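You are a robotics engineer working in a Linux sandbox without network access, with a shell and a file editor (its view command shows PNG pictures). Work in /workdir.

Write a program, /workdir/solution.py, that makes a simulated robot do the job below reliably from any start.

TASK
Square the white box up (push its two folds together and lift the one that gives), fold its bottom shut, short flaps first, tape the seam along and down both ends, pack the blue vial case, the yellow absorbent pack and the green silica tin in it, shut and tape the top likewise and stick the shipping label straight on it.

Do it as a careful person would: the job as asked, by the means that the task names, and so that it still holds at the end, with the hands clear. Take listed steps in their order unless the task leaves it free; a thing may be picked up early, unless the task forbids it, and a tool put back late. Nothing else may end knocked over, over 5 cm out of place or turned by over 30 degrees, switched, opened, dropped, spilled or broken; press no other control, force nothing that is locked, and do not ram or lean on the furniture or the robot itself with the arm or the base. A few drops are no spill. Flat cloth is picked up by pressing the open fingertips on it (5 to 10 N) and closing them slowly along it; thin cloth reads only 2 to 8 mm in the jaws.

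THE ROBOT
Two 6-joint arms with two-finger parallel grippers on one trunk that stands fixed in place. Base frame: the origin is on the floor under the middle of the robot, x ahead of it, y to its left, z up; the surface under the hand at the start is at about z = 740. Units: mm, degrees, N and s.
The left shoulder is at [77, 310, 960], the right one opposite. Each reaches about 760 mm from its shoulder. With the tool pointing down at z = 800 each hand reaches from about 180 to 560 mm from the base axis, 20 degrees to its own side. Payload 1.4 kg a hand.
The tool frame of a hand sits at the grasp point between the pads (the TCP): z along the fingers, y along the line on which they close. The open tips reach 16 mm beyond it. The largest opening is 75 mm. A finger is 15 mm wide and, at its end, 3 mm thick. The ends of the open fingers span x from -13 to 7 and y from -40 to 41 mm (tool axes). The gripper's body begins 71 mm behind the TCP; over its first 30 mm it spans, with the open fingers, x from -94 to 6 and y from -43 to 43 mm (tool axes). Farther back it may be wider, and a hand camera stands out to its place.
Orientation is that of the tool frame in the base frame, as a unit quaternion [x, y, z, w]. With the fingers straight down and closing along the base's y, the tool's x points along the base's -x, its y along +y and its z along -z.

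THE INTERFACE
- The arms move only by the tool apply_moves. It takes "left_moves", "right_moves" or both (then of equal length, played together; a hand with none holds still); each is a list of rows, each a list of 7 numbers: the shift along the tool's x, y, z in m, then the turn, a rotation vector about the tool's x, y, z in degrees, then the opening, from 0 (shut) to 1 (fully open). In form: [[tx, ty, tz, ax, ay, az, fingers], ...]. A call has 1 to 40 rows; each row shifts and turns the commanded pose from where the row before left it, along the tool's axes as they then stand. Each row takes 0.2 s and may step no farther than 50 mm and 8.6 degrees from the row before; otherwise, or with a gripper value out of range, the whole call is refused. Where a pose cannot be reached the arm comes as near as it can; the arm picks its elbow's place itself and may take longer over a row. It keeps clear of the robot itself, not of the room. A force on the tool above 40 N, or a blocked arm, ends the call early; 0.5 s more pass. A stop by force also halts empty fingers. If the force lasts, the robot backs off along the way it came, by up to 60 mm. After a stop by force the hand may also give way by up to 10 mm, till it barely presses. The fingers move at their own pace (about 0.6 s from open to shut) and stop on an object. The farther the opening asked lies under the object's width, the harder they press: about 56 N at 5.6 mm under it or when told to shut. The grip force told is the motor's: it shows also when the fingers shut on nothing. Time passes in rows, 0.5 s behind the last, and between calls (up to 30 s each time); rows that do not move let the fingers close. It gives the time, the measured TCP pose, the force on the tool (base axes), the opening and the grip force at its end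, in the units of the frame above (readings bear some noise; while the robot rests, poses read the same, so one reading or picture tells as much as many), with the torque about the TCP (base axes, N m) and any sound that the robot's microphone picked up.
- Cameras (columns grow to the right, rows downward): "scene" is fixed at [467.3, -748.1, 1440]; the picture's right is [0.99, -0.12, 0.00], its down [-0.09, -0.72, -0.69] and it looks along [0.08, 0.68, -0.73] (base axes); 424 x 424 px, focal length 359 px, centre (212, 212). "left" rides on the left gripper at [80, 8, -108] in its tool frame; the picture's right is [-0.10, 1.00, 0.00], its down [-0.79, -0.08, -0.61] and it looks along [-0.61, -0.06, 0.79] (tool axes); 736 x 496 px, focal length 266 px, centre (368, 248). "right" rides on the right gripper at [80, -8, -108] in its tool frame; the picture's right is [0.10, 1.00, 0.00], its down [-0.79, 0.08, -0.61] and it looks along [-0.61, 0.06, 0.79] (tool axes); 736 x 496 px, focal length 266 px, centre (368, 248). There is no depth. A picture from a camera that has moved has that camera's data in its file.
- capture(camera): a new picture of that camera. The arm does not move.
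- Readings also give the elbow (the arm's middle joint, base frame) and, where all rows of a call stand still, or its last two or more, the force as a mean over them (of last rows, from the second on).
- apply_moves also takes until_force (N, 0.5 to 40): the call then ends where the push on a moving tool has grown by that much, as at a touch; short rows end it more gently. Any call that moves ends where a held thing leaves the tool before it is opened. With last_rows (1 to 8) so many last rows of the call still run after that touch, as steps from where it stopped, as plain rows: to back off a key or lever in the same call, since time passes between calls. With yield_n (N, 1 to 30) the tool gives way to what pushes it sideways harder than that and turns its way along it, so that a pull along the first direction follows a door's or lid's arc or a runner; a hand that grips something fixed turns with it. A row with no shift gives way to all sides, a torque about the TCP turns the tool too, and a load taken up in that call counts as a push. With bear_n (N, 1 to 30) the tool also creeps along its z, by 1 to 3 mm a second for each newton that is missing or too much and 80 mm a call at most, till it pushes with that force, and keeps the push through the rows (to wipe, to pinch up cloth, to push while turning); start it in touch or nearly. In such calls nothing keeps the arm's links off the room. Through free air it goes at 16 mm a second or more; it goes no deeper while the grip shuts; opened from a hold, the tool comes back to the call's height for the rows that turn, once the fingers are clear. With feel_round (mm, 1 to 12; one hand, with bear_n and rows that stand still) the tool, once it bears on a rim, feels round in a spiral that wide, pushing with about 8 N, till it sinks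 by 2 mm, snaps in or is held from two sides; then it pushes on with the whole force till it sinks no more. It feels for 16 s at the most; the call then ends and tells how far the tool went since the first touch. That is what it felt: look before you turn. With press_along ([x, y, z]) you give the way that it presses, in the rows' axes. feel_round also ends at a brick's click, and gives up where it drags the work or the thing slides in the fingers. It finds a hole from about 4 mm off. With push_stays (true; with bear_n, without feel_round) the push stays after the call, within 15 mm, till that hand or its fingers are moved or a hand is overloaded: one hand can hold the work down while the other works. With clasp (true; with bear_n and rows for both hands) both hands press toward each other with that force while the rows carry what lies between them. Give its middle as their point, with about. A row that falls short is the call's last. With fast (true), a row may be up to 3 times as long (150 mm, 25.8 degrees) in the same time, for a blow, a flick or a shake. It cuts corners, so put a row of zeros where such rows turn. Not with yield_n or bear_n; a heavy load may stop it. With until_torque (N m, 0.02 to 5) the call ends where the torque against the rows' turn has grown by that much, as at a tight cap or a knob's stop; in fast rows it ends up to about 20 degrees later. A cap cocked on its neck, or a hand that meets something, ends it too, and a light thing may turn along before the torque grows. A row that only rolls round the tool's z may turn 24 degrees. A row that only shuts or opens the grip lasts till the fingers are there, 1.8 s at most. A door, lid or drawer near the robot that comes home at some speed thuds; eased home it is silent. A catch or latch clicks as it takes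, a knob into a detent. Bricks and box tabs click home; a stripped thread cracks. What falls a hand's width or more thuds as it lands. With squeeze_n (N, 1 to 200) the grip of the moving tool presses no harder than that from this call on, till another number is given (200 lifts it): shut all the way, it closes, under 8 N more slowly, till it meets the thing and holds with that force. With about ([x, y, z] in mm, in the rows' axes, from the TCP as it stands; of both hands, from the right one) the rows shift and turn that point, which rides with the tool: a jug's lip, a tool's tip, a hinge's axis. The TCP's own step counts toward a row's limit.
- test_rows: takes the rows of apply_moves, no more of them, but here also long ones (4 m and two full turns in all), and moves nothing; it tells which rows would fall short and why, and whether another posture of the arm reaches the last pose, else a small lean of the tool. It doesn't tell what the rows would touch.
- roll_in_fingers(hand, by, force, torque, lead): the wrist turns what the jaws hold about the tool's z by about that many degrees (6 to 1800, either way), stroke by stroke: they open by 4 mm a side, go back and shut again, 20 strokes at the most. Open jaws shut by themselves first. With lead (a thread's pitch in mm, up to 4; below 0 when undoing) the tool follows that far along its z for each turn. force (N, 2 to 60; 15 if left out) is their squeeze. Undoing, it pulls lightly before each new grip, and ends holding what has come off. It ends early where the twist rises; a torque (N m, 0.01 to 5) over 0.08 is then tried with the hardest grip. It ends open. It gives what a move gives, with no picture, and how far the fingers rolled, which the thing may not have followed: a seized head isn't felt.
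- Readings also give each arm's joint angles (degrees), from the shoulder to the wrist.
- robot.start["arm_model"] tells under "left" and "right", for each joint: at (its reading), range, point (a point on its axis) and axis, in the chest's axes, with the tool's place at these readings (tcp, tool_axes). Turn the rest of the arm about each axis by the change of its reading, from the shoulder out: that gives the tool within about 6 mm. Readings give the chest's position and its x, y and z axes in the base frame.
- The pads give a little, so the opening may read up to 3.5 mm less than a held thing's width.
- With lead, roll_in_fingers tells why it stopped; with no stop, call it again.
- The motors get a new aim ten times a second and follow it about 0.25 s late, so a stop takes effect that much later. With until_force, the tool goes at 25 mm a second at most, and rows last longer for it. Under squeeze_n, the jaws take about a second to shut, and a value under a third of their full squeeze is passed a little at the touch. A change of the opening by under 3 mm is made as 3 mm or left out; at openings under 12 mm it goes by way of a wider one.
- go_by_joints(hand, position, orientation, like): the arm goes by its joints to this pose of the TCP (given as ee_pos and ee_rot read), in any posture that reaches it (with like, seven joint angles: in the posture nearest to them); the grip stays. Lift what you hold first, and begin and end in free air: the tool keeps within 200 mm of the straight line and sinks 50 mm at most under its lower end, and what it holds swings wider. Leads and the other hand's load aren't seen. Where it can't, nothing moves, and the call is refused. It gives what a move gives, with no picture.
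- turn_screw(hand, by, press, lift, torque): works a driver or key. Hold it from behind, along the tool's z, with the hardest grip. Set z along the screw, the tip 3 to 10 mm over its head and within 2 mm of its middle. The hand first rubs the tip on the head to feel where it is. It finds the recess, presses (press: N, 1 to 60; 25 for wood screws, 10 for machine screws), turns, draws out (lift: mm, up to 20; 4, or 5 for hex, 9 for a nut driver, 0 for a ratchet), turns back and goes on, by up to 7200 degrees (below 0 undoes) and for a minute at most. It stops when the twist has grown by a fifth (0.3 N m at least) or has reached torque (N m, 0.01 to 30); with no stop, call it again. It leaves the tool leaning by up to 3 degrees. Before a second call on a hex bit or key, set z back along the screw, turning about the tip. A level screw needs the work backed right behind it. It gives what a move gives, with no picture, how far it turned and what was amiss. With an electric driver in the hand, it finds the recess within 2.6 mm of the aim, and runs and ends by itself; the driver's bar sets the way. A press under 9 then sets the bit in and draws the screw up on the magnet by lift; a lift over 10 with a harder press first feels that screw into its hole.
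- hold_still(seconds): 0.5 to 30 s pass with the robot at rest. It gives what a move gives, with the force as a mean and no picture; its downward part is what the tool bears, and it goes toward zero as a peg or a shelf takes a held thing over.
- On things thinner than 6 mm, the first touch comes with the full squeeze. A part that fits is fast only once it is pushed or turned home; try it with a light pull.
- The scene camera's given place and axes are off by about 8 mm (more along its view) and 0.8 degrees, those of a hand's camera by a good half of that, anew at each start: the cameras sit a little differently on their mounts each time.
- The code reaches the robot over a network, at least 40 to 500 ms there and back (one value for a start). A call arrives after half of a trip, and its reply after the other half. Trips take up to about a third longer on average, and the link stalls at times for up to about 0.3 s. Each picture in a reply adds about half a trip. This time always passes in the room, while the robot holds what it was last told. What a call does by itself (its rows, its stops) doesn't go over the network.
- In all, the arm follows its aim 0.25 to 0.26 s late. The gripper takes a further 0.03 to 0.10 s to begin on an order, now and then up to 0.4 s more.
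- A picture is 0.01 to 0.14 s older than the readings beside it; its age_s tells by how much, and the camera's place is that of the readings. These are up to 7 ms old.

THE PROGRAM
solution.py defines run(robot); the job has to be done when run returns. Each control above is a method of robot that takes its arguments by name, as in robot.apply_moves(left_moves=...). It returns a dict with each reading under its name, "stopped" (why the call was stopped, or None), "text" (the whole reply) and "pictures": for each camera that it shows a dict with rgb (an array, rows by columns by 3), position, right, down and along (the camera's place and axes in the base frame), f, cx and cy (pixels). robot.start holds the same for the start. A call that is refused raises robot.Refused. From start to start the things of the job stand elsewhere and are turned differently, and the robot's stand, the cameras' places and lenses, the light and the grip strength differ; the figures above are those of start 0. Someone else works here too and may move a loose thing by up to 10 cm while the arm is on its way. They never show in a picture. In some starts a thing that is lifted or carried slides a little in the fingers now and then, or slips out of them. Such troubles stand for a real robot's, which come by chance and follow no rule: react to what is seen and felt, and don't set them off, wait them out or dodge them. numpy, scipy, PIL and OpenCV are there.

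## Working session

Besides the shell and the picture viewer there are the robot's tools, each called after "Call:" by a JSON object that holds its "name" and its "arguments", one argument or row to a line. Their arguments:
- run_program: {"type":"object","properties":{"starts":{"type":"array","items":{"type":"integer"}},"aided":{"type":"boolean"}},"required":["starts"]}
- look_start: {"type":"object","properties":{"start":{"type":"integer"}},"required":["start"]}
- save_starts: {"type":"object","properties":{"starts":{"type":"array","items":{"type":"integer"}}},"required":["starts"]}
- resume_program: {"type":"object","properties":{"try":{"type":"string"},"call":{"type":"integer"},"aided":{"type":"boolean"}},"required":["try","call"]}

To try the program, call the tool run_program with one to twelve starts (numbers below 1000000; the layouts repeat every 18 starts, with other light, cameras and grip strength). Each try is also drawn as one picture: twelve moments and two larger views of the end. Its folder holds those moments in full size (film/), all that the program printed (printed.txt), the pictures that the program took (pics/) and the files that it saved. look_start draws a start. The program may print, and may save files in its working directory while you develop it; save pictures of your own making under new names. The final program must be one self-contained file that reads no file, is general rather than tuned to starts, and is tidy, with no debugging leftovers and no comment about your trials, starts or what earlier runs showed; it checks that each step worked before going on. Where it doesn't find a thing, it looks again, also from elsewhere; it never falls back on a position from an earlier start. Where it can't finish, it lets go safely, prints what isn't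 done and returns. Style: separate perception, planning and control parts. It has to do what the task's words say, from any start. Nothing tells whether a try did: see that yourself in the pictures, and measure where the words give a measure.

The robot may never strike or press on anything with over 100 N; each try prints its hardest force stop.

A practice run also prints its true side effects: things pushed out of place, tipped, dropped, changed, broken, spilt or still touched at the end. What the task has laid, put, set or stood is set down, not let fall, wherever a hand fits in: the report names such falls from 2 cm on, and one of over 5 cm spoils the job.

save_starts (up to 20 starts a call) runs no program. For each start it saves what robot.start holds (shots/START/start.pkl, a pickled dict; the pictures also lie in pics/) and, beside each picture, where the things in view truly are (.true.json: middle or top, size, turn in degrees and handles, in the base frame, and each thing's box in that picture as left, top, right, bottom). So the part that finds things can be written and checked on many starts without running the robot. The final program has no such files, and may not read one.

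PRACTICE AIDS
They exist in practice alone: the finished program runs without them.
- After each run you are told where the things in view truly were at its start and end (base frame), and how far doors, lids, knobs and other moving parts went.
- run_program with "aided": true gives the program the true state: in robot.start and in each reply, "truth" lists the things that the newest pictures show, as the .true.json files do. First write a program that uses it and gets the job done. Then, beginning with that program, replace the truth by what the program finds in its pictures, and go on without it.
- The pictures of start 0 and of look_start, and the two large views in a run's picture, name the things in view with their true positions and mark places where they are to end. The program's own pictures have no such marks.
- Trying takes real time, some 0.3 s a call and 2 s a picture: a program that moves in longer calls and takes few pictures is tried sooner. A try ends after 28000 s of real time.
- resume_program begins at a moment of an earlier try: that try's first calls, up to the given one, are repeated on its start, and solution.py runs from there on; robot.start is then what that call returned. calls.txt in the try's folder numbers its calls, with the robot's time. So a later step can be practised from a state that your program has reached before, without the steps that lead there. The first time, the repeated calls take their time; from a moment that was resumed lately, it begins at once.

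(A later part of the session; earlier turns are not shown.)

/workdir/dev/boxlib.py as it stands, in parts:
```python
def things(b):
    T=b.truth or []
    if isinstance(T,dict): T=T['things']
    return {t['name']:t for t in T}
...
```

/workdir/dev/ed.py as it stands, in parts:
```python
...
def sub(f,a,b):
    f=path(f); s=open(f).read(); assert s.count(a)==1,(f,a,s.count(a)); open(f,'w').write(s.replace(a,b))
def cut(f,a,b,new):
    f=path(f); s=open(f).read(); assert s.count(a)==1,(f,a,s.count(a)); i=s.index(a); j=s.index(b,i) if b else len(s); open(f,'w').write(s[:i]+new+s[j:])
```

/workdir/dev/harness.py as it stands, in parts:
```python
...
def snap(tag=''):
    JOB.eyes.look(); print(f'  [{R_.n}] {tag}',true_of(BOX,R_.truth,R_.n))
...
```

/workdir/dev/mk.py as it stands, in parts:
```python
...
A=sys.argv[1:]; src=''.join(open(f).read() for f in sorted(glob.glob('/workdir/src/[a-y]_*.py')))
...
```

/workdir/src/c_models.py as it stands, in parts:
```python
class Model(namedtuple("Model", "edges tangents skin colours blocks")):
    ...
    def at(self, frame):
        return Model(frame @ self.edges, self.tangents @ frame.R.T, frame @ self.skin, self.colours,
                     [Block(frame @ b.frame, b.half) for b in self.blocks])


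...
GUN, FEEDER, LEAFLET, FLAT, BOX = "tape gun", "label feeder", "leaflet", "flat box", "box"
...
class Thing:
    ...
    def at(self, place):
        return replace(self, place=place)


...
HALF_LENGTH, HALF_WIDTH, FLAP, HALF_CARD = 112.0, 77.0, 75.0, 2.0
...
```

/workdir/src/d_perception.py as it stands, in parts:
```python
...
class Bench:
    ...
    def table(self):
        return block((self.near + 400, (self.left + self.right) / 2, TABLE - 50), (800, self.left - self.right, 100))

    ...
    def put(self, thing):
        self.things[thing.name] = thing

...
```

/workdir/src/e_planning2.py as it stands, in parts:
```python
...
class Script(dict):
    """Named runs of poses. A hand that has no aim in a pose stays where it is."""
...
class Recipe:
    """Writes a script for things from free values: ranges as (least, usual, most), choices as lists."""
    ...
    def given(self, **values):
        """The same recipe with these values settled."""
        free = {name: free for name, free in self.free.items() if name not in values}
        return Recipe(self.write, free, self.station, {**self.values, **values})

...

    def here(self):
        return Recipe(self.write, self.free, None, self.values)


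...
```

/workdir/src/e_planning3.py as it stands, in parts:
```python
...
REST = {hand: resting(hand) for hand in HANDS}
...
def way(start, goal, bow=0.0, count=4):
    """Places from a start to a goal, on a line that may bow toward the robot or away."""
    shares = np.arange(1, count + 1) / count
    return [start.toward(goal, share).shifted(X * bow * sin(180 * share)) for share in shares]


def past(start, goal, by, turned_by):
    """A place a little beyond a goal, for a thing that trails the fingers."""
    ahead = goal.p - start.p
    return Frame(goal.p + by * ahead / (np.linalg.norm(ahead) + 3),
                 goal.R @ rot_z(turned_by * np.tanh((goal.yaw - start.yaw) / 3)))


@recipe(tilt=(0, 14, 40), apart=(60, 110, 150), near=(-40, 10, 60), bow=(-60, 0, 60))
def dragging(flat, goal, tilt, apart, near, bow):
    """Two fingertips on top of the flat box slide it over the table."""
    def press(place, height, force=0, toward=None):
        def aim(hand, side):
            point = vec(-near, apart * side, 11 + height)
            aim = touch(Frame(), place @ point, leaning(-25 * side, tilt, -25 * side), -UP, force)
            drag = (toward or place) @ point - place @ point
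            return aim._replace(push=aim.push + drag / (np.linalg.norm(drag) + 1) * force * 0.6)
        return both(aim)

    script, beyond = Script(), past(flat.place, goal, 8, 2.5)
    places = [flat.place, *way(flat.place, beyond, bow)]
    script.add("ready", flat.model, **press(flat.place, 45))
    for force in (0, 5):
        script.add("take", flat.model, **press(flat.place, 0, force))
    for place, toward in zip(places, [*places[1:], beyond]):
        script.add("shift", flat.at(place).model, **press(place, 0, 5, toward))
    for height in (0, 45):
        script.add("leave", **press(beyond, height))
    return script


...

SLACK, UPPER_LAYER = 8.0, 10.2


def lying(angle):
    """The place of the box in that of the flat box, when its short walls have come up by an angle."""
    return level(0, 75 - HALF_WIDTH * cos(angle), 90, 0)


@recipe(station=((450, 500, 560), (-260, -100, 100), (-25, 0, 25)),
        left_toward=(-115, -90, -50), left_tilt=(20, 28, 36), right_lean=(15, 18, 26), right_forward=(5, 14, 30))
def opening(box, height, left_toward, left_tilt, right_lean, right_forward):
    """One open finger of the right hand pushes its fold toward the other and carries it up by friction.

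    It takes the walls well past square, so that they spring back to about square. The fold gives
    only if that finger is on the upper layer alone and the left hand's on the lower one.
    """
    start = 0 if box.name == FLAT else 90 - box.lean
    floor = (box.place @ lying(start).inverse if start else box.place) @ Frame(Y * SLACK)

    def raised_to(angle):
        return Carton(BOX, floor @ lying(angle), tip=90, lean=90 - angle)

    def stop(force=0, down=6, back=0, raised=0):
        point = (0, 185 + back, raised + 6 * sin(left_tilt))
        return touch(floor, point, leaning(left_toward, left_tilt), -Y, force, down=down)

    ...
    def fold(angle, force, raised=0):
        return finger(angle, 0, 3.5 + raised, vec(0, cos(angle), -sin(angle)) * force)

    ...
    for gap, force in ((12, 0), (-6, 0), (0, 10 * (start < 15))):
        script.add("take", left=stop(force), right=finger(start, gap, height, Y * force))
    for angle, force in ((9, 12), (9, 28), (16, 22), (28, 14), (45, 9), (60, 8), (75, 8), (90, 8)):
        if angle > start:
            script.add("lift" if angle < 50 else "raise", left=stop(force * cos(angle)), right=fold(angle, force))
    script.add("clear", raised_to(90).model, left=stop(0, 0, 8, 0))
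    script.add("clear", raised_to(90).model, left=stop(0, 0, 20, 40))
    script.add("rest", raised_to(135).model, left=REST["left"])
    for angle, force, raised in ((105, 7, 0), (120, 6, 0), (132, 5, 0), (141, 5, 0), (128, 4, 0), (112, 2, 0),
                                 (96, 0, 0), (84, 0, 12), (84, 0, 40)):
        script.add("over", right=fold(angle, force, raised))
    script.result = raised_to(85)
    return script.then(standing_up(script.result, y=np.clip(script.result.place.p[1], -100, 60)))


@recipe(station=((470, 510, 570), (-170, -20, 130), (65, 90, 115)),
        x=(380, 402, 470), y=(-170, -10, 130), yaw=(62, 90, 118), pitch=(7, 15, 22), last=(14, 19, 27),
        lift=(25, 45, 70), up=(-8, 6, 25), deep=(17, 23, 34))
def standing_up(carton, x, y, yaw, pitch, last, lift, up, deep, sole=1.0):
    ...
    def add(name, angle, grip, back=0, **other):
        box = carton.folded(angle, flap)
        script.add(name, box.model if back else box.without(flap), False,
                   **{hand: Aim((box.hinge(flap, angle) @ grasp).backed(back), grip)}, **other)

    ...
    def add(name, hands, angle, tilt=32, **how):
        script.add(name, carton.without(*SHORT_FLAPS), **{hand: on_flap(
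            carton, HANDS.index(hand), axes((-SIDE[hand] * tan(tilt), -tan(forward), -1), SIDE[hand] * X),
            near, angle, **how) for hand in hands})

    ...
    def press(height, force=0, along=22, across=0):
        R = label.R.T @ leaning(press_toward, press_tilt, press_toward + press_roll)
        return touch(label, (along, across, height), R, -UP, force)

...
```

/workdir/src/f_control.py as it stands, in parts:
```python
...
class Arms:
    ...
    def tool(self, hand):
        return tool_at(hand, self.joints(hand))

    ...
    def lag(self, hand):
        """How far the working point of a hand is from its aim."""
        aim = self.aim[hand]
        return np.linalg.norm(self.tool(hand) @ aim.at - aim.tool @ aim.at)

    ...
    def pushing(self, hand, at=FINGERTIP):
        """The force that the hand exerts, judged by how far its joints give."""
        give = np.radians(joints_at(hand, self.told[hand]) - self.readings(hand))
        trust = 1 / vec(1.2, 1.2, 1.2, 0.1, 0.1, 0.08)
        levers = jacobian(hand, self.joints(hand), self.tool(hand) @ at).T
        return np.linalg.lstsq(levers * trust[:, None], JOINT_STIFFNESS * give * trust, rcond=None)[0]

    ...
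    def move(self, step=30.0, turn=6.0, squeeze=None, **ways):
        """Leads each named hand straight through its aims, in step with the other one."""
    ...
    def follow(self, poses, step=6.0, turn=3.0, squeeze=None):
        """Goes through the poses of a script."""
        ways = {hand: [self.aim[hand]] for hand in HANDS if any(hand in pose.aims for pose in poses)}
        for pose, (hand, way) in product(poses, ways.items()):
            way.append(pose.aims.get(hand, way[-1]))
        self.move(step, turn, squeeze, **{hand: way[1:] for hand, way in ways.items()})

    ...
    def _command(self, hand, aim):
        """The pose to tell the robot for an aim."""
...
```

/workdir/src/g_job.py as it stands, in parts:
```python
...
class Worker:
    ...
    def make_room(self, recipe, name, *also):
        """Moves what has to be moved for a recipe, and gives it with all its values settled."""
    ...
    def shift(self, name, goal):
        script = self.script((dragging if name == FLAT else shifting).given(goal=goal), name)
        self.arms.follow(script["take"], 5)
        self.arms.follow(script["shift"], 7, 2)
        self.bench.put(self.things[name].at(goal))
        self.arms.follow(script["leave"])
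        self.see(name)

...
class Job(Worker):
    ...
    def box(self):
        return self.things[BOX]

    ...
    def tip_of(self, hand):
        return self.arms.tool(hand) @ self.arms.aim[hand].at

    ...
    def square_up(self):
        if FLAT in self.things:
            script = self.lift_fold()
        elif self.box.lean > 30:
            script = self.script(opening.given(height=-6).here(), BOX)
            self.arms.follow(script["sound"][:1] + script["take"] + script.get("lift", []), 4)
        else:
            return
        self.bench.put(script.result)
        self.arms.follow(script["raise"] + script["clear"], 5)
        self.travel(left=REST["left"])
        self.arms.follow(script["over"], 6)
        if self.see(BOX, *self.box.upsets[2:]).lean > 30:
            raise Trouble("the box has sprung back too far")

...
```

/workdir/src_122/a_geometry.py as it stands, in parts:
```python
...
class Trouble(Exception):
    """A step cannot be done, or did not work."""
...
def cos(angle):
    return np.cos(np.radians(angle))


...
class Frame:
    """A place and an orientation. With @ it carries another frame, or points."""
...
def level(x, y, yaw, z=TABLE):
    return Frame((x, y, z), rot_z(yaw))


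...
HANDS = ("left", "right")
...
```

View /workdir/runs/127_start57/film.png

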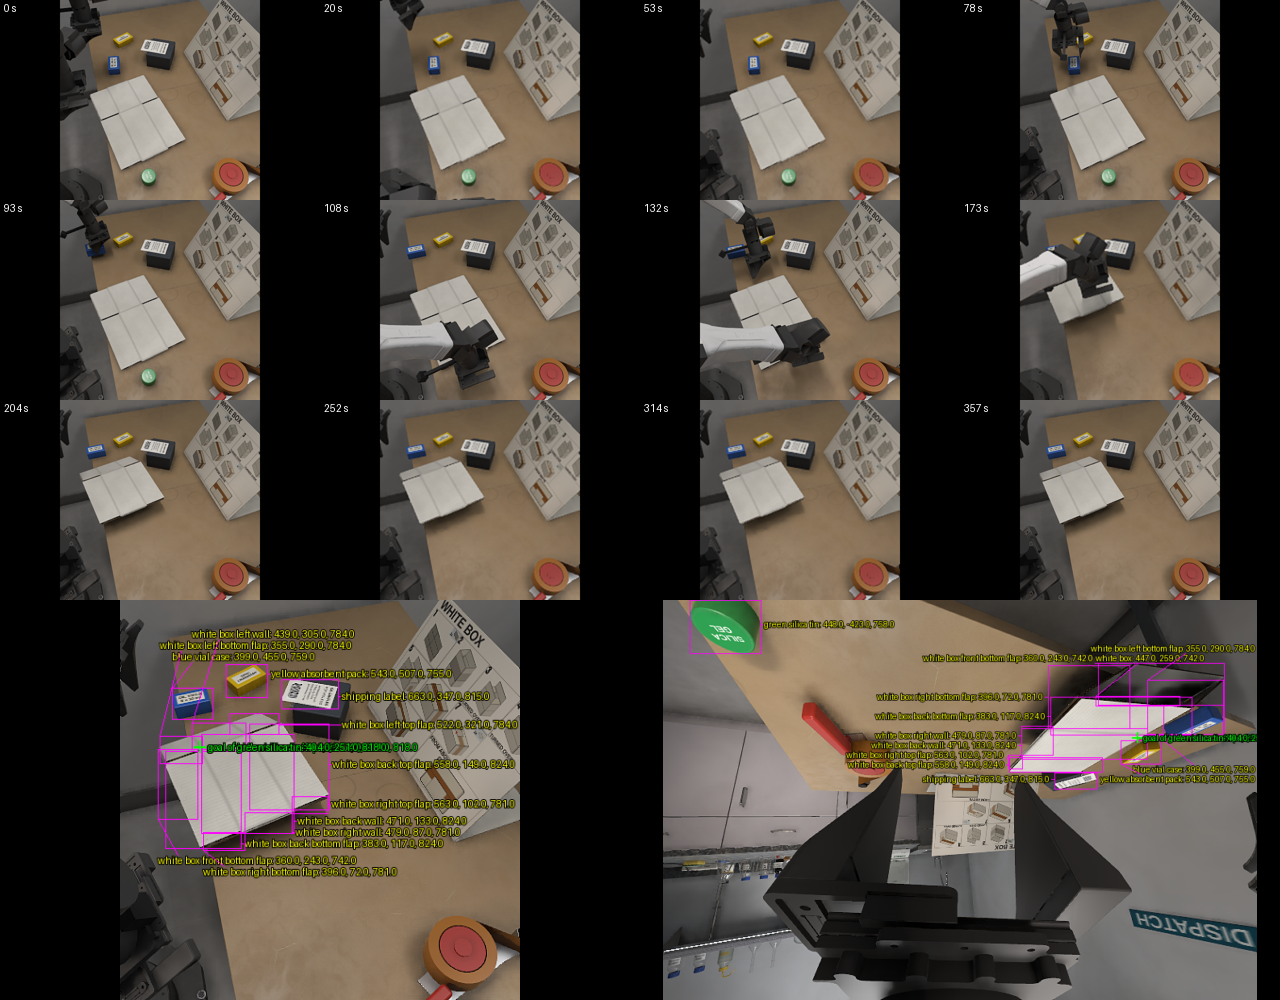

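```bash
cd /workdir; export OMP_NUM_THREADS=1; cat > dev/t.py <<'EOF'
from ed import *
sub('e_planning2.py','''    def here(self):
        return Recipe(self.write, self.free, None, self.values)
''','''    def at(self, station):
        return Recipe(self.write, self.free, station, self.values)

    def here(self):
        return self.at(None)
''')
cut('e_planning3.py','@recipe(tilt=(0, 14, 40), apart','    def press(place','''def lying(angle):
    """The place of the box in that of the flat box, when its short walls have come up by an angle."""
    return level(0, 75 - HALF_WIDTH * cos(angle), 90, 0)


def flattened(box):
    """The flat box, also of one that has been opened and has sprung back."""
    return box if box.name == FLAT else Thing(FLAT, box.place @ lying(90 - box.lean).inverse)


@recipe(tilt=(0, 14, 40), apart=(60, 110, 150), near=(-40, 10, 60), bow=(-60, 0, 60))
def dragging(box, goal, tilt, apart, near, bow):
    """Two fingertips press the box flat and slide it over the table."""
''')
sub('e_planning3.py','''    script, beyond = Script(), past(flat.place, goal, 8, 2.5)
    places = [flat.place, *way(flat.place, beyond, bow)]
    script.add("ready", flat.model, **press(flat.place, 45))''','''    script, flat, clear = Script(), flattened(box), 45 if box.name == FLAT else 30 + 150 * cos(box.lean)
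    beyond = past(flat.place, flattened(box.at(goal)).place, 8, 2.5)
    places = [flat.place, *way(flat.place, beyond, bow)]
    script.add("ready", box.model, **press(flat.place, clear))''')
sub('e_planning3.py','''    for height in (0, 45):
        script.add("leave", **press(beyond, height))''','''    for height in (0, clear):
        script.add("leave", **press(beyond, height))''')
sub('e_planning3.py','''SLACK, UPPER_LAYER = 8.0, 10.2


def lying(angle):
    """The place of the box in that of the flat box, when its short walls have come up by an angle."""
    return level(0, 75 - HALF_WIDTH * cos(angle), 90, 0)
''','''SLACK, UPPER_LAYER = 8.0, 10.2
''')
sub('e_planning3.py','''    floor = (box.place @ lying(start).inverse if start else box.place) @ Frame(Y * SLACK)''','''    floor = flattened(box).place @ Frame(Y * SLACK)''')
sub('e_planning3.py','''    for angle, force, raised in ((105, 7, 0), (120, 6, 0), (132, 5, 0), (141, 5, 0), (128, 4, 0), (112, 2, 0),
                                 (96, 0, 0), (84, 0, 12), (84, 0, 40)):''','''    script.add("shear", right=fold(105, 8))
    for angle, force, raised in ((120, 6, 0), (132, 5, 0), (141, 5, 0), (128, 4, 0), (112, 2, 0),
                                 (96, 0, 0), (84, 0, 12), (84, 0, 40)):''')
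sub('e_planning3.py','''

@recipe(station=((470, 510, 570)''','''

reopening = opening.given(height=-6).at(((450, 500, 560), (-240, -80, 110), (65, 90, 115)))


@recipe(station=((470, 510, 570)''')
sub('g_job.py','''self.script(opening.given(height=-6).here(), BOX)''','''self.script(reopening, BOX)''')
sub('g_job.py','''        script = self.script((dragging if name == FLAT else shifting).given(goal=goal), name)''','''        recipe = dragging if name == FLAT or self.things[name].lean > 30 else shifting
        script = self.script(recipe.given(goal=goal), name)''')
sub('g_job.py','''        self.arms.follow(script["over"], 6)
''','''        self.arms.follow(script["shear"], 6)
        if self.arms.lag("right") > 16:
            raise Trouble("the finger has come off the fold")
        self.arms.follow(script["over"], 6)
''')
EOF
PYTHONPATH=dev python dev/t.py; grep -n "def upsets" -B2 -A12 src/c_models.py; cat > dev/x1.py <<'EOF'
recipe=JOB.make_room(opening.given(height=UPPER_LAYER), FLAT); script=recipe(JOB.things[FLAT]); A=JOB.arms
A.reply=R_.start; R_.n=81
A.aim={'right':script['raise'][-1].aims['right'],'left':REST['left']}; A.told={h:A._command(h,A.aim[h]) for h in HANDS}
JOB.things.pop(FLAT); JOB.bench.put(script.result)
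def st():
    a=A.aim['right']; print('   off',JOB.tip_of('right')-a.tool@a.at,'push',A.pushing('right',a.at)); snap()
st()
A.move(6,3,right=script['shear'][0].aims['right']._replace(push=script['shear'][0].aims['right'].push*7/8)); st()
for p in script['over'][:3]: A.follow([p],6); st()
EOF
python dev/mk.py 99 99 -s 127_start57/l73 -x dev/x1.py
```

```text
283-
284-    @property
285:    def upsets(self):
286-        """The states in which a mishap may leave the box."""
287-        states = ((0, 0), (90, 0), *(((180, 0),) if self.bottom_shut else ((90, 40), (90, 75))))
288-        return [replace(self, tip=tip, lean=lean) for tip, lean in states if self.flaps == UPRIGHT]
289-
290-    def without(self, *flaps):
291-        """The model with no bulk where these flaps are."""
292-        return self.model._replace(blocks=[b for k, b in enumerate(self.model.blocks) if k % 3 != 1 or k // 3 not in flaps])
293-
294-    @property
295-    def form(self):
296-        return carton_form(self.lean, self.flaps, self.bottom_shut).at(self.attitude)
297-
127_start57 []
```

Call:
{"name": "resume_program", "arguments": {
  "try": "127_start57",
  "call": 81,
  "aided": true
}}

```text
start 57: the program ran to its end; ended at 179 s after 19 calls; force stops 0; side effects: parcel back is still touched; picture: runs/128_start57/film.png
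truly, at the start (base frame, mm): white box middle [479.0, 126.0, 742.0], turned -80.0 degrees; blue vial case middle [466.0, 339.0, 759.0], turned 81.0 degrees; white box inside top [435.0, 118.0, 818.0], turned -80.0 degrees; yellow absorbent pack middle [543.0, 507.0, 755.0], turned -157.0 degrees; green silica tin middle [482.0, -202.0, 758.0], turned -80.0 degrees; shipping label middle [663.0, 347.0, 815.0], turned -121.0 degrees; white box back bottom flap middle [418.0, -37.0, 751.0], turned to 0.0 degrees (shut 90.0, open 0.0); white box front bottom flap middle [391.0, 111.0, 742.0], turned to 0.0 degrees (shut 90.0, open 0.0); white box left bottom flap middle [389.0, 146.0, 748.0], turned to 0.0 degrees (shut 90.0, open 0.0); white box right bottom flap middle [428.0, -71.0, 744.0], turned to -0.0 degrees (shut 90.0, open 0.0); white box left wall middle [473.0, 161.0, 748.0], turned to 2.0 degrees (shut 90.0, open 0.0); white box back wall middle [505.0, -21.0, 751.0], turned to 178.0 degrees (shut 90.0, open 0.0); white box left top flap middle [556.0, 176.0, 748.0], turned to 0.0 degrees (shut 90.0, open 0.0); white box right wall middle [512.0, -56.0, 744.0], turned to 2.0 degrees (shut 90.0, open 0.0); white box front top flap middle [566.0, 142.0, 742.0], turned to 0.0 degrees (shut 90.0, open 0.0); label feeder middle [685.0, 333.0, 777.0], turned -121.0 degrees
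truly, at the end (base frame, mm): white box middle [450.0, 250.0, 742.0], turned -79.0 degrees; blue vial case middle [399.0, 455.0, 759.0], turned 2.0 degrees; white box inside top [407.0, 242.0, 818.0], turned -79.0 degrees; yellow absorbent pack middle [543.0, 507.0, 755.0], turned -157.0 degrees; green silica tin middle [448.0, -423.0, 758.0], turned -79.0 degrees; shipping label middle [663.0, 347.0, 815.0], turned -121.0 degrees; white box back wall middle [475.0, 123.0, 821.0], turned to 149.7 degrees (shut 90.0, open 0.0); white box back top flap middle [562.0, 140.0, 821.0], turned to 0.0 degrees (shut 90.0, open 0.0); white box right wall middle [483.0, 78.0, 780.0], turned to 30.3 degrees (shut 90.0, open 0.0); white box back bottom flap middle [387.0, 107.0, 821.0], turned to 0.0 degrees (shut 90.0, open 0.0); white box right top flap middle [567.0, 94.0, 780.0], turned to -0.0 degrees (shut 90.0, open 0.0); white box right bottom flap middle [400.0, 62.0, 780.0], turned to -0.0 degrees (shut 90.0, open 0.0); white box left wall middle [442.0, 296.0, 783.0], turned to 30.3 degrees (shut 90.0, open 0.0); white box front bottom flap middle [363.0, 234.0, 742.0], turned to 0.0 degrees (shut 90.0, open 0.0); white box left top flap middle [525.0, 312.0, 783.0], turned to 0.0 degrees (shut 90.0, open 0.0); white box left bottom flap middle [358.0, 280.0, 783.0], turned to 0.0 degrees (shut 90.0, open 0.0)
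truly, parts that move: white box back bottom flap turns from 90 (shut) to 0 (open) degrees: 0 at the start, 0 to 0 on the way, 0 at the end; white box front bottom flap turns from 90 (shut) to 0 (open) degrees: 0 at the start, 0 to 0 on the way, 0 at the end; white box left bottom flap turns from 90 (shut) to 0 (open) degrees: 0 at the start, 0 to 0 on the way, 0 at the end; white box right bottom flap turns from 90 (shut) to 0 (open) degrees: -0 at the start, -0 to -0 on the way, -0 at the end; white box left wall turns from 90 (shut) to 0 (open) degrees: 2 at the start, 2 to 88.6 on the way, 30.3 at the end; white box back wall turns from 90 (shut) to 0 (open) degrees: 178 at the start, 91.4 to 178 on the way, 149.7 at the end; white box left top flap turns from 90 (shut) to 0 (open) degrees: 0 at the start, 0 to 0 on the way, 0 at the end; white box right wall turns from 90 (shut) to 0 (open) degrees: 2 at the start, 2 to 88.6 on the way, 30.3 at the end
 opening  w2.9 1s  
   off [-1.2 -5.   0.1] push [  1.6   2.5 -10.7]
  [84]  (476,133,102) z818 tip90 wall89 
   off [ -6.7 -16.1 -12.7] push [-0.  -0.2 -1.7]
  [88]  (462,181,100) z792 tip90 wall40 
   off [ -4.3 -18.  -12.9] push [-0.1 -0.4 -0.4]
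  [92]  (462,181,100) z792 tip90 wall40 
   off [ -2.8 -19.1 -10.4] push [ 0.3  0.3 -1.5]
  [96]  (462,183,100) z790 tip90 wall38 
   off [ -1.2 -21.5 -10.3] push [ 0.2  0.4 -1.7]
  [100]  (462,186,100) z782 tip90 wall30 
== 99 call 100 t=178
END cpu 2
```

```bash
cd /workdir && ls src dev && wc -l src/*.py && ls -dt runs/* 2>/dev/null | head; ls
```

```text
dev:
bench1.pkl
bench13.pkl
bench14.pkl
bench4.pkl
bench8.pkl
boxlib.py
cal_test.py
calba.py
calba2.py
calba3.py
calfit.py
calfree.pkl
calmatch.pkl
calposes.pkl
cam.py
camerr.py
collect.py
crop.py
dry.py
drystubs.py
dryx.py
e1.py
e10.py
e11.py
e2.py
e3.py
e4.py
e5.py
e6.py
e7.py
e8.py
e9.py
ed.py
ends.py
fake.py
feet.py
fitkin.py
flapcurves.py
flapcurves0.pkl
flapcurves1.pkl
flapdata.pkl
flapdata.py
geo.py
gunlib.py
gunortho.py
harness.py
kin.py
last
layouts.pkl
layouts.py
lib.py
lib0.py
m.py
mem.py
memlog.sh
mk
mk.py
ortho.py
pick_poses.py
rel.py
reloc.py
search1.py
search2.py
search3.py
shifts.py
slides.py
stiff.py
t.py
t1.py
t10.py
t11.py
t12.py
t13.py
t14.py
t15.py
t16.py
t2.py
t3.py
t4.py
t5.py
t6.py
t7.py
t8.py
t9.py
tapes.py
top.py
tp.py
truecams.pkl
two.py
view.py
vl.py
win.py
x0.py
x1.py
x2.py

src:
a_geometry.py
b_shapes.py
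c_models.py
d_perception.py
e_planning.py
e_planning2.py
e_planning3.py
f_control.py
g_job.py
   209 src/a_geometry.py
    86 src/b_shapes.py
   302 src/c_models.py
   628 src/d_perception.py
   113 src/e_planning.py
   238 src/e_planning2.py
   558 src/e_planning3.py
   216 src/f_control.py
   605 src/g_job.py
  2955 total
runs/128_start57
runs/127_start67
runs/127_start60
runs/127_start65
runs/127_start64
runs/127_start61
runs/127_start63
runs/127_start62
runs/127_start59
runs/127_start66
__pycache__
dev
pics
runs
shots
solution.py
src
src_114
src_122
start0
v
```

```bash
cd /workdir && cat src/g_job.py
```

```text
# ======================================================================================
# The job
# ======================================================================================

# Postures of the left arm from which its camera sees the table; the right arm mirrors them.
SURVEY = ((-29, -42, 145, 18, 24, -59), (-53, -42, 149, 23, -53, 20), (-25, 15, 95, 50, 0, -25),
          (14, 10, 95, 58, 0, 0), (16, 10, 104, 29, 63, 99), (-55, -15, 111, 70, -19, 95),
          (30, 30, 103, 62, 60, -81), (-10, -25, 125, 45, 10, 0))
LOOKOUTS = (SURVEY[7], SURVEY[0], SURVEY[1], SURVEY[3])
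UNKNOWN_TABLE = [block((900, 0, 790), (1280, 2000, 100)), block((900, 0, 900), (520, 2000, 400))]


class Worker:
    """Looks, makes room, and picks things up and puts them down."""

    def __init__(self, robot):
        self.arms = Arms(robot)
        self.eyes = Eyes(robot, self.arms)
        self.bench = Bench()
        self.things = self.bench.things
        self.homes = {}
        self.movable = set(ITEM_SIZE)

    @property
    def free_hands(self):
        return [hand for hand in HANDS if not self.arms.load[hand]]

    def named(self, names):
        return [self.things[name] for name in names]

    def travel(self, **goals):
        self.arms.travel([*self.bench.blocks(), self.bench.table, *self.bench.floor], **goals)

    def planner(self, *things):
        return Planner(self.bench, self.arms.offsets, *things)

    def survey(self):
        for hand in HANDS:
            self.arms.anchor(hand)
        views, readings = [], []
        for posture in SURVEY:
            self.arms.travel(TRUNK + UNKNOWN_TABLE, **postured(posture, HANDS))
            views += self.eyes.look(*(CAMERAS if posture in LOOKOUTS[::2] else HANDS))
            readings += [self.arms.readings(hand) for hand in HANDS]
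        self.eyes.calibrate(views, readings, self.bench)
        for name in (FLAT, *LOOSE):
            if name not in self.things:
                self.see(name)

    def lookouts(self):
        """Gives the views from where the hands are, and then those from one place after another."""
        yield self.eyes.look()
        for posture in LOOKOUTS:
            self.travel(**postured(posture, self.free_hands))
            yield self.eyes.look()

    def glance(self, name, views, *states):
        """Looks for a thing in some views, and tells whether it was found."""
        self.bench.review(views, name)
        return self.bench.find(name, views, states)

    def seek(self, name, *states):
        return any(self.glance(name, views, *states) for views in accumulate(self.lookouts()))

    def see(self, name, *states):
        if not self.seek(name, *states):
            if name in ITEM_SIZE:
                self.things.pop(name, None)
            raise Trouble(f"the {name} is not to be seen")
        return self.things[name]

    def moved_in(self, look):
        """The names of the things that a look shows to have left their places."""
        before = dict(self.things)
        look()
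        return [name for name, thing in self.things.items() if has_moved(before[name], thing)]

    def check_unmoved(self, look):
        moved = self.moved_in(look)
        if moved:
            raise Trouble(f"the {moved[0]} has been moved")

    def taped_share(self, points):
        """The share of some points on the box at which tape is seen."""
        for views in self.lookouts():
            share = share_coloured(points, "taped card", views, self.bench.blocks())
            if share is not None:
                return share
        raise Trouble("the work is not to be seen")

    def make_room(self, recipe, name, *also):
        """Moves what has to be moved for a recipe, and gives it with all its values settled."""
        content_with = AMPLE
        for _ in range(7):
            plan = self.planner(*self.named((name, *also))).plan(recipe, self.movable, content_with)
            if plan.in_the_way:
                self.set_aside(plan.in_the_way[0], plan.script.sweep)
            elif plan.place:
                self.shift(name, plan.place)
                content_with = BEARABLE - 1
            else:
                return recipe.given(**plan.values)
            recipe = recipe.like(plan.values)
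        raise Trouble(f"no room can be made to work on the {name}")

    def prepare(self, recipe, *names):
        """Takes the hands to the first pose of a recipe, and gives it settled for the things as seen from there."""
        for _ in range(4):
            settled = self.make_room(recipe, *names)
            self.travel(**settled(*self.named(names))["ready"][0].aims)
            if not self.moved_in(partial(self.see, names[-1])):
                self.travel(**settled(*self.named(names))["ready"][0].aims)
                return settled
        raise Trouble("things do not stay where they are")

    def script(self, recipe, *names):
        return self.prepare(recipe, *names)(*self.named(names))

    def shift(self, name, goal):
        recipe = dragging if name == FLAT or self.things[name].lean > 30 else shifting
        script = self.script(recipe.given(goal=goal), name)
        self.arms.follow(script["take"], 5)
        self.arms.follow(script["shift"], 7, 2)
        self.bench.put(self.things[name].at(goal))
        self.arms.follow(script["leave"])
        self.see(name)

    def pick_up(self, name, hand, script):
        thing = self.things[name]
        self.arms.follow(script["near"], 10)
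        self.check_unmoved(lambda: self.glance(name, self.eyes.look(hand, "scene")))
        self.arms.follow(script["take"], 10)
        self.arms.grip(thing.holding.squeeze, **{hand: 0.0})
        if not self.grips(hand, thing):
            raise Trouble(f"the {name} is not in the fingers")
        self.homes.setdefault(name, thing.place)
        self.arms.load[hand] = Load(thing, script.grasp)
        del self.things[name]
        self.arms.follow(script["lift"], 10)
        self.check_hold(hand)

    def grips(self, hand, thing):
        return abs(self.arms.width(hand) - thing.holding.width) < 7

    def check_hold(self, hand):
        thing = self.arms.load[hand].thing
        if not self.grips(hand, thing):
            raise Trouble(f"the {thing.name} has slipped from the fingers")

    def put_down(self, hand, place):
        """Sets what a hand carries down from just above a place, and lets go of it."""
        thing, grasp = self.arms.load[hand]
        self.arms.move(5, **{hand: place @ grasp})
        self.arms.load[hand] = None
        self.bench.put(thing.at(place))
        self.arms.grip(**{hand: thing.holding.opening})
        self.arms.move(12, **{hand: (place @ grasp).backed(75)})

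    def move_thing(self, name, hand, script):
        self.pick_up(name, hand, script)
        self.arms.follow(script["carry"], 20, 5)
        self.check_unmoved(lambda: self.bench.review(self.eyes.look(hand, "scene")))
        self.put_down(hand, script.result.place)
        self.see(name)

    def set_aside(self, name, sweep):
        """Moves an item out of the way of a sweep, or at least to where it can be gripped."""
        item, hand = self.things[name], nearer_hand(self.things[name])
        self.movable.discard(name)
        try:
            spot = self.planner(item).free_spot(hand, sweep)
            self.move_thing(name, hand, self.script(setting_aside.given(hand=hand, spot=spot), name))
        except NoRoom:
            script = self.script(drawing_in.given(hand=nearer_hand(self.things[name])), name)
            self.bench.put(script.result)
            self.arms.follow(script["draw"], 5)
            self.see(name)
        finally:
            self.movable.add(name)

    def put_back(self, hand):
        """Sets what a hand carries down where it was taken from."""
        thing, grasp = self.arms.load[hand]
        self.travel(**{**REST, hand: (thing.place @ grasp).raised(60)})
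        self.check_hold(hand)
        self.put_down(hand, thing.place)

    def let_go(self):
        """Frees both hands after a mishap and takes them to rest."""
        self.arms.relax(*HANDS)
        for hand in HANDS:
            if self.arms.load[hand] and not self.grips(hand, self.arms.load[hand].thing):
                self.arms.load[hand] = None
        for hand in self.free_hands:
            with suppress(Trouble):
                self.arms.withdraw(hand)
        for hand in HANDS:
            if self.arms.load[hand] and self.arms.load[hand].thing.name != LABEL:
                self.put_back(hand)
        self.travel(**REST)


def postured(posture, hands):
    return {hand: Aim(tool_at(hand, mirrored(hand, posture)), 1.0) for hand in hands}


def has_moved(before, after, by=16, turned_by=8):
    distance, angle = before.place.apart(after.place)
    return distance > by or before.on_side != after.on_side or not before.is_round and angle > turned_by


def nearer_hand(thing):
    return "left" if thing.place.p[1] > 0 else "right"


ATTEMPTS = 7


class Job(Worker):
    """The steps of the task. Each can be taken up again from the state in which a mishap has left it."""

    def __init__(self, robot):
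        super().__init__(robot)
        self.packed = {}

    def steps(self):
        return [("find the things", self.survey),
                ("square the box up", self.square_up),
                ("stand the box on end", self.stand_up),
                ("fold the bottom's short flaps in", self.fold_short),
                ("shut and tape the bottom", self.shut_and_tape),
                ("turn the box over", self.turn_over),
                *((f"pack the {name}", partial(self.pack, name)) for name in STOWAGE),
                ("fold the top's short flaps in", self.fold_short),
                ("shut and tape the top", self.shut_and_tape),
                ("put the tape gun back", self.return_gun),
                ("stick the label on", self.stick_label)]

    def persist(self, step):
        for attempt in range(ATTEMPTS):
            try:
                if attempt and self.things:
                    self.recover()
                return step()
            except Trouble as trouble:
                print(f"A try failed, as {trouble}.")
        raise Trouble(f"{ATTEMPTS} tries in a row failed")

    def recover(self):
        """Frees the hands and finds out how the box stands and where things that were lost now are."""
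        self.let_go()
        if FLAT in self.things and not self.seek(FLAT):
            self.bench.put(Carton(BOX, self.things.pop(FLAT).place @ lying(30), tip=90.0, lean=60.0))
        if BOX in self.things:
            self.see(BOX, *self.box.upsets)
        if GUN not in self.things:
            self.see(GUN)
        for name in set(ITEM_SIZE) - set(self.things) - set(self.packed):
            if self.seek(name) and BOX in self.things:
                if self.box.surrounds(self.things[name]):
                    self.packed[name] = self.things.pop(name)

    @property
    def box(self):
        return self.things[BOX]

    def change_box(self, **changes):
        self.bench.put(replace(self.box, **changes))

    def tip_of(self, hand):
        return self.arms.tool(hand) @ self.arms.aim[hand].at

    def lift_fold(self):
        """Brings the fold of the flat box half way up, and gives the script by which that goes on."""
        recipe = self.prepare(opening.given(height=UPPER_LAYER), FLAT)
        flat, height, wanted = self.things[FLAT], UPPER_LAYER + 2, UPPER_LAYER
        self.arms.follow(recipe(flat)["sound"], 4)
        table = self.tip_of("right")[2]
        for _ in range(14):
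            script = recipe(flat, height=height)
            self.arms.follow(script["take"], 4)
            reached, span = self.tip_of("right")[2] - table, self.tip_of("left") - self.tip_of("right")
            if self.arms.pushing("right") @ unit(span) < 5:
                self.arms.move(8, left=script["take"][0].aims["left"], right=script["ready"][0].aims["right"])
                height, wanted = height - 3, wanted - 0.7
                continue
            if -1.3 < reached - wanted < 0.8:
                self.arms.follow(script["lift"], 5)
                if np.linalg.norm(self.tip_of("left") - self.tip_of("right")) < np.linalg.norm(span) - 9:
                    self.things.pop(FLAT)
                    return script
                self.arms.follow(script["lift"][-2:2:-1] + script["take"][-1:], 5)
                wanted += 1.0
            self.arms.follow(script["take"][-2::-1], 5)
            height += wanted - reached
        raise Trouble("the fold does not give")

    def square_up(self):
        if FLAT in self.things:
            script = self.lift_fold()
        elif self.box.lean > 30:
            script = self.script(reopening, BOX)
            self.arms.follow(script["sound"][:1] + script["take"] + script.get("lift", []), 4)
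        else:
            return
        self.bench.put(script.result)
        self.arms.follow(script["raise"] + script["clear"], 5)
        self.travel(left=REST["left"])
        self.arms.follow(script["shear"], 6)
        if self.arms.lag("right") > 16:
            raise Trouble("the finger has come off the fold")
        self.arms.follow(script["over"], 6)
        if self.see(BOX, *self.box.upsets[2:]).lean > 30:
            raise Trouble("the box has sprung back too far")

    def stand_up(self):
        self.square_up()
        if self.box.tip == 0:
            return
        recipe = self.prepare(standing_up, BOX)
        script = recipe(self.box, sole=12)
        self.arms.follow(script["take"], 8)
        self.arms.grip(25, left=0.0, right=0.0)
        self.arms.follow(script["turn"], 8, 2.5)
        self.arms.follow(script["rest"], 3)
        hanging = self.arms.borne()
        for sole in np.arange(8, -6, -1.5):
            script = recipe(self.box, sole=sole)
            self.arms.follow(script["rest"], 3)
            if self.arms.borne() - hanging > 7:
                break
        self.arms.grip(3, left=0.0, right=0.0)
        self.arms.follow(script["swing"], 3)
        before = self.box
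        self.bench.put(script.result)
        self.arms.grip(left=0.5, right=0.5)
        self.arms.follow(script["leave"], 10)
        if self.see(BOX, before).tip != 0:
            raise Trouble("the box has not stood up")

    def lay_down(self):
        script, before = self.script(laying_down, BOX), self.box
        self.arms.follow(script["take"], 4)
        self.arms.follow(script["turn"], 6)
        self.bench.put(script.result)
        self.arms.follow(script["leave"], 4)
        if self.see(BOX, before).tip != 90:
            raise Trouble("the box has not lain down")

    def turn_over(self):
        if not self.box.bottom_shut:
            self.change_box(tip=180.0, lean=0.0, flaps=UPRIGHT, bottom_shut=True)
        if self.box.tip == 180:
            self.lay_down()
        self.stand_up()

    def bend(self, recipe, hand, flap):
        script = self.script(recipe.given(hand=hand, flap=flap), BOX)
        self.bench.put(script.result)
        self.arms.follow(script["take"], 10)
        self.arms.follow(script["bend"], 6, 4, squeeze=25)
        self.arms.follow(script["leave"], 12)

    def least_folded(self, flaps):
        """The smallest angle by which some flaps are seen to be folded in, once the hands are out of the way."""
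        self.change_box(in_doubt=flaps)
        self.travel(**REST)
        self.see(BOX)
        return min(self.box.flaps[flap] for flap in flaps)

    def push_flaps(self, recipe):
        script = self.script(recipe, BOX)
        self.change_box(in_doubt=script.result.in_doubt)
        self.arms.follow(script["fold"], 6, 4)
        self.bench.put(script.result)
        self.arms.follow(script["leave"], 10, 4)
        return self.least_folded(script.result.in_doubt)

    def bend_short(self):
        for hand, flap in zip(HANDS, SHORT_FLAPS):
            if self.box.flaps[flap] < 10:
                self.bend(bending_short, hand, flap)
        return self.least_folded(SHORT_FLAPS)

    def fold_short(self):
        """The long flaps on which the box has stood may lean in and catch the short ones; they are then splayed."""
        self.make_room(folding_short, BOX)
        if self.bend_short() < 7 and self.box.bottom_shut:
            for flap in LONG_FLAPS:
                self.bend(splaying, "left", flap)
            self.bend_short()
        if self.push_flaps(folding_short) < 70:
            raise Trouble("a short flap has sprung back too far")
        self.bench.put(self.box.folded(90, *SHORT_FLAPS))

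    def fold_long(self):
        for flap in LONG_FLAPS:
            if self.box.flaps[flap] < 20:
                self.bend(bending_long, "left", flap)
        if self.push_flaps(folding_long) < 36:
            raise Trouble("a long flap has sprung back too far")

    def shut_and_tape(self):
        if GUN not in self.homes:
            self.park_gun()
        if self.box.flaps != SHUT:
            self.make_room(taping.given(grasp=WORKING_GRASP), BOX, GUN)
            if min(self.box.flaps[2:]) < 36:
                self.fold_long()
                self.make_room(taping.given(grasp=WORKING_GRASP), BOX, GUN)
            self.pick_up(GUN, "right", self.script_for_gun(taking_gun))
            self.check_gun()
            self.tape()
            self.put_back("right")
            self.see(GUN)
        box = self.see(BOX).frame
        if self.taped_share(box @ SEAM) < 0.8 or self.taped_share(box @ TAIL) < 0.5:
            self.bench.put(self.box.expected(65, *LONG_FLAPS))
            raise Trouble("the tape does not cover the seam")

    def park_gun(self):
        """Where the gun cannot be gripped, it is first slid nearer."""
        for _ in range(4):
            try:
                return self.move_thing(GUN, "right", self.script(parking_gun, GUN))
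            except NoRoom:
                self.haul_gun()
        raise NoRoom("there is no room to grip the tape gun")

    def haul_gun(self):
        script = self.script(hauling_gun, GUN)
        self.homes.setdefault(GUN, self.things[GUN].place)
        self.arms.follow(script["take"], 5)
        self.arms.grip(30, right=0.0)
        if self.arms.width("right") < 15:
            raise Trouble("the fingers have missed the boss of the tape gun")
        self.arms.follow(script["haul"], 5)
        self.bench.put(script.result)
        self.arms.follow(script["leave"], 8)
        self.see(GUN)

    def script_for_gun(self, recipe, *beside):
        try:
            return self.script(recipe, *beside, GUN)
        except NoRoom:
            self.park_gun()
            return self.script(recipe, *beside, GUN)

    def check_gun(self):
        hub = self.arms.tool("right") @ self.arms.load["right"].grasp.inverse @ Frame(HUB)
        if self.arms.width("right") > HOLDING[GUN].width + 2 or slide_in_jaws(hub, *self.eyes.look("right")) > 8:
            raise Trouble("the tape gun has slid in the fingers")

    def check_box(self, views):
        before = self.box
        if not self.bench.find(BOX, views) or has_moved(before, self.box):
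            raise Trouble("the box has been moved")

    def true_grasp(self):
        """The grasp of the gun, corrected across the seam by how the left hand's camera sees its tape."""
        grasp = self.arms.load["right"].grasp
        view = self.eyes.look("left", hiding=["left"])
        self.check_box(view + self.eyes.look("scene"))
        held = self.arms.aim["right"].tool @ grasp.inverse
        off = fit_across(LOOSE_TAPE.at(held), held.R[:, 2], view, self.box.model.blocks)
        if off is None:
            raise Trouble("the tape is not to be seen in the gun")
        return grasp.shifted(-off * UP)

    def tape(self):
        gun, grasp = self.arms.load["right"]
        plan = self.planner(self.box, gun).plan(taping.given(grasp=grasp).here())
        self.travel(**plan.script["ready"][0].aims)
        self.check_gun()
        recipe = taping.given(grasp=self.true_grasp()).like(plan.values).here()
        recipe = recipe.given(**self.planner(self.box, gun).plan(recipe).values)
        self.change_box(in_doubt=LONG_FLAPS)
        self.start_tape(partial(recipe, self.box, gun))
        self.finish_tape(partial(recipe, crept(self.box, self.eyes.look("scene"), self.bench.blocks(BOX)), gun))
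        self.change_box(flaps=SHUT, in_doubt=())

    def start_tape(self, script_of):
        """Runs the tape up the first end wall and far enough along the seam to hold the flaps, and changes the hold."""
        script = script_of()
        self.arms.follow(script["ready"], 8)
        self.arms.follow(script["hold"], 4)
        self.arms.follow(script["wall"] + script["corner"], 4)
        if "rip" not in self.arms.heard:
            raise Trouble("the tape has not taken hold on the end wall")
        self.arms.follow(script["start"], 4)
        for clearance in (24, 38, None):
            if self.arms.lag("right") < 45:
                break
            if not clearance:
                raise Trouble("the roller is caught on the edge of the box")
            self.arms.follow(script_of(clearance=clearance)["corner"] + script["start"], 4)
        self.arms.follow(script["let go"], 8)
        swap = script["swap"][0]
        self.arms.travel(self.bench.blocks(BOX) + swap.worked.blocks, left=swap.aims["left"])
        self.arms.follow(script["brace"], 8)

    def finish_tape(self, script_of):
        """Runs the tape along the rest of the seam and down the second end wall, and cuts it off."""
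        script = script_of()
        self.arms.follow(script["finish"] + script["down"], 4)
        for clearance in (24, 38):
            if self.arms.lag("right") > 35:
                script = script_of(clearance=clearance)
                self.arms.follow(script["down"], 4)
        self.arms.follow(script["cut"], 4)
        self.arms.follow(script["leave"], 8)

    def return_gun(self):
        home = self.things[GUN].at(self.homes[GUN])
        if has_moved(home, self.things[GUN]):
            self.move_thing(GUN, "right", self.script_for_gun(returning_gun.given(home=home.place), BOX))
        if has_moved(home, self.things[GUN], 30, 15):
            raise Trouble("the tape gun is not back in its place")

    def prepare_packing(self, name):
        """An item that cannot be gripped in a way that suits the box is first laid elsewhere."""
        base = self.packed[CASE].size[2] if name == TIN else 0
        for _ in range(3):
            try:
                return self.prepare(packing.given(hand=nearer_hand(self.things[name]), base=base), BOX, name)
            except NoRoom:
                self.set_aside(name, bulk(self.box.model))
        raise NoRoom(f"there is no room to pack the {name}")

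    def carry_in(self, name):
        recipe = self.prepare_packing(name)
        item, hand = self.things[name], recipe.values["hand"]
        script = recipe(self.box, item)
        self.pick_up(name, hand, script)
        self.travel(**{hand: script["above"][0].aims[hand]._replace(grip=0.0)})
        self.check_hold(hand)
        self.check_box(self.eyes.look())
        script = recipe(self.box, item)
        way_in = [pose.aims[hand]._replace(grip=0.0) for pose in script["above"] + script["lower"]]
        self.arms.move(10, **{hand: way_in[:-1]})
        self.arms.move(5, **{hand: way_in[-1]})
        self.arms.load[hand], self.packed[name] = None, item
        self.arms.grip(**{hand: script["leave"][0].aims[hand].grip})
        self.arms.follow(script["leave"], 12)

    def pack(self, name):
        if name in self.things:
            self.carry_in(name)
        view = self.eyes.look(self.prepare(peering, BOX).values["hand"])
        if (share_coloured(self.box.frame @ INSIDE, MODELS[name].colours[0], view, ()) or 0) < 0.005:
            self.packed.pop(name, None)
            raise Trouble(f"the {name} is not to be seen in the box")
        self.packed.setdefault(name, Item(name, self.box.place))

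    def peel_label(self):
        recipe = self.make_room(peeling, FEEDER)
        self.make_room(labelling.given(grasp=recipe(self.things[FEEDER]).grasp), BOX)
        script = self.script(peeling.like(recipe.values).given(flipped=recipe.values["flipped"]), FEEDER)
        feeder = self.things[FEEDER].place
        self.arms.follow(script["take"], 5)
        self.arms.grip(left=0.0)
        if self.arms.width("left") > 1.5:
            raise Trouble("the fingers have caught the feeder's edge")
        self.arms.follow(script["peel"], 5)
        if (share_coloured(feeder @ LABEL_BED, "pale", self.eyes.look("left"), ()) or 0) > 0.35:
            raise Trouble("the label has not come off the feeder")
        self.bench.put(Thing(BARE_FEEDER, self.things.pop(FEEDER).place))
        self.arms.load["left"] = Load(Thing(LABEL, feeder), script.grasp)

    def lay_label(self):
        script = self.script(labelling.given(grasp=self.arms.load["left"].grasp).here(), BOX)
        self.arms.load["left"] = None
        self.arms.follow(script["lay"], 4)
        self.arms.follow(script["press"], 6)
        self.arms.follow(script["let go"], 4)
        self.travel(**script["away"][0].aims)
        self.arms.follow(script["dab"], 14)
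        self.travel(**REST)

    def stick_label(self):
        if FEEDER in self.things:
            self.peel_label()
        if self.arms.load["left"]:
            self.lay_label()
        box = self.see(BOX).frame
        if all(self.taped_share(box @ (UNDER_LABEL * vec(1, half, 1))) > 0.15 for half in (-1, 1)):
            raise Trouble("the label is not where it should be on the box")


def run(robot):
    job = Job(robot)
    steps = job.steps()
    try:
        while steps:
            job.persist(steps[0][1])
            steps.pop(0)
    except Exception as failure:
        print(f"Giving up, as {failure}. Not done: " + "; ".join(what for what, _ in steps) + ".")
        for tidy in (job.let_go, job.return_gun) if job.homes.get(GUN) else (job.let_go,):
            with suppress(Exception):
                tidy()
    else:
        print("The box is packed, taped and labelled.")
```

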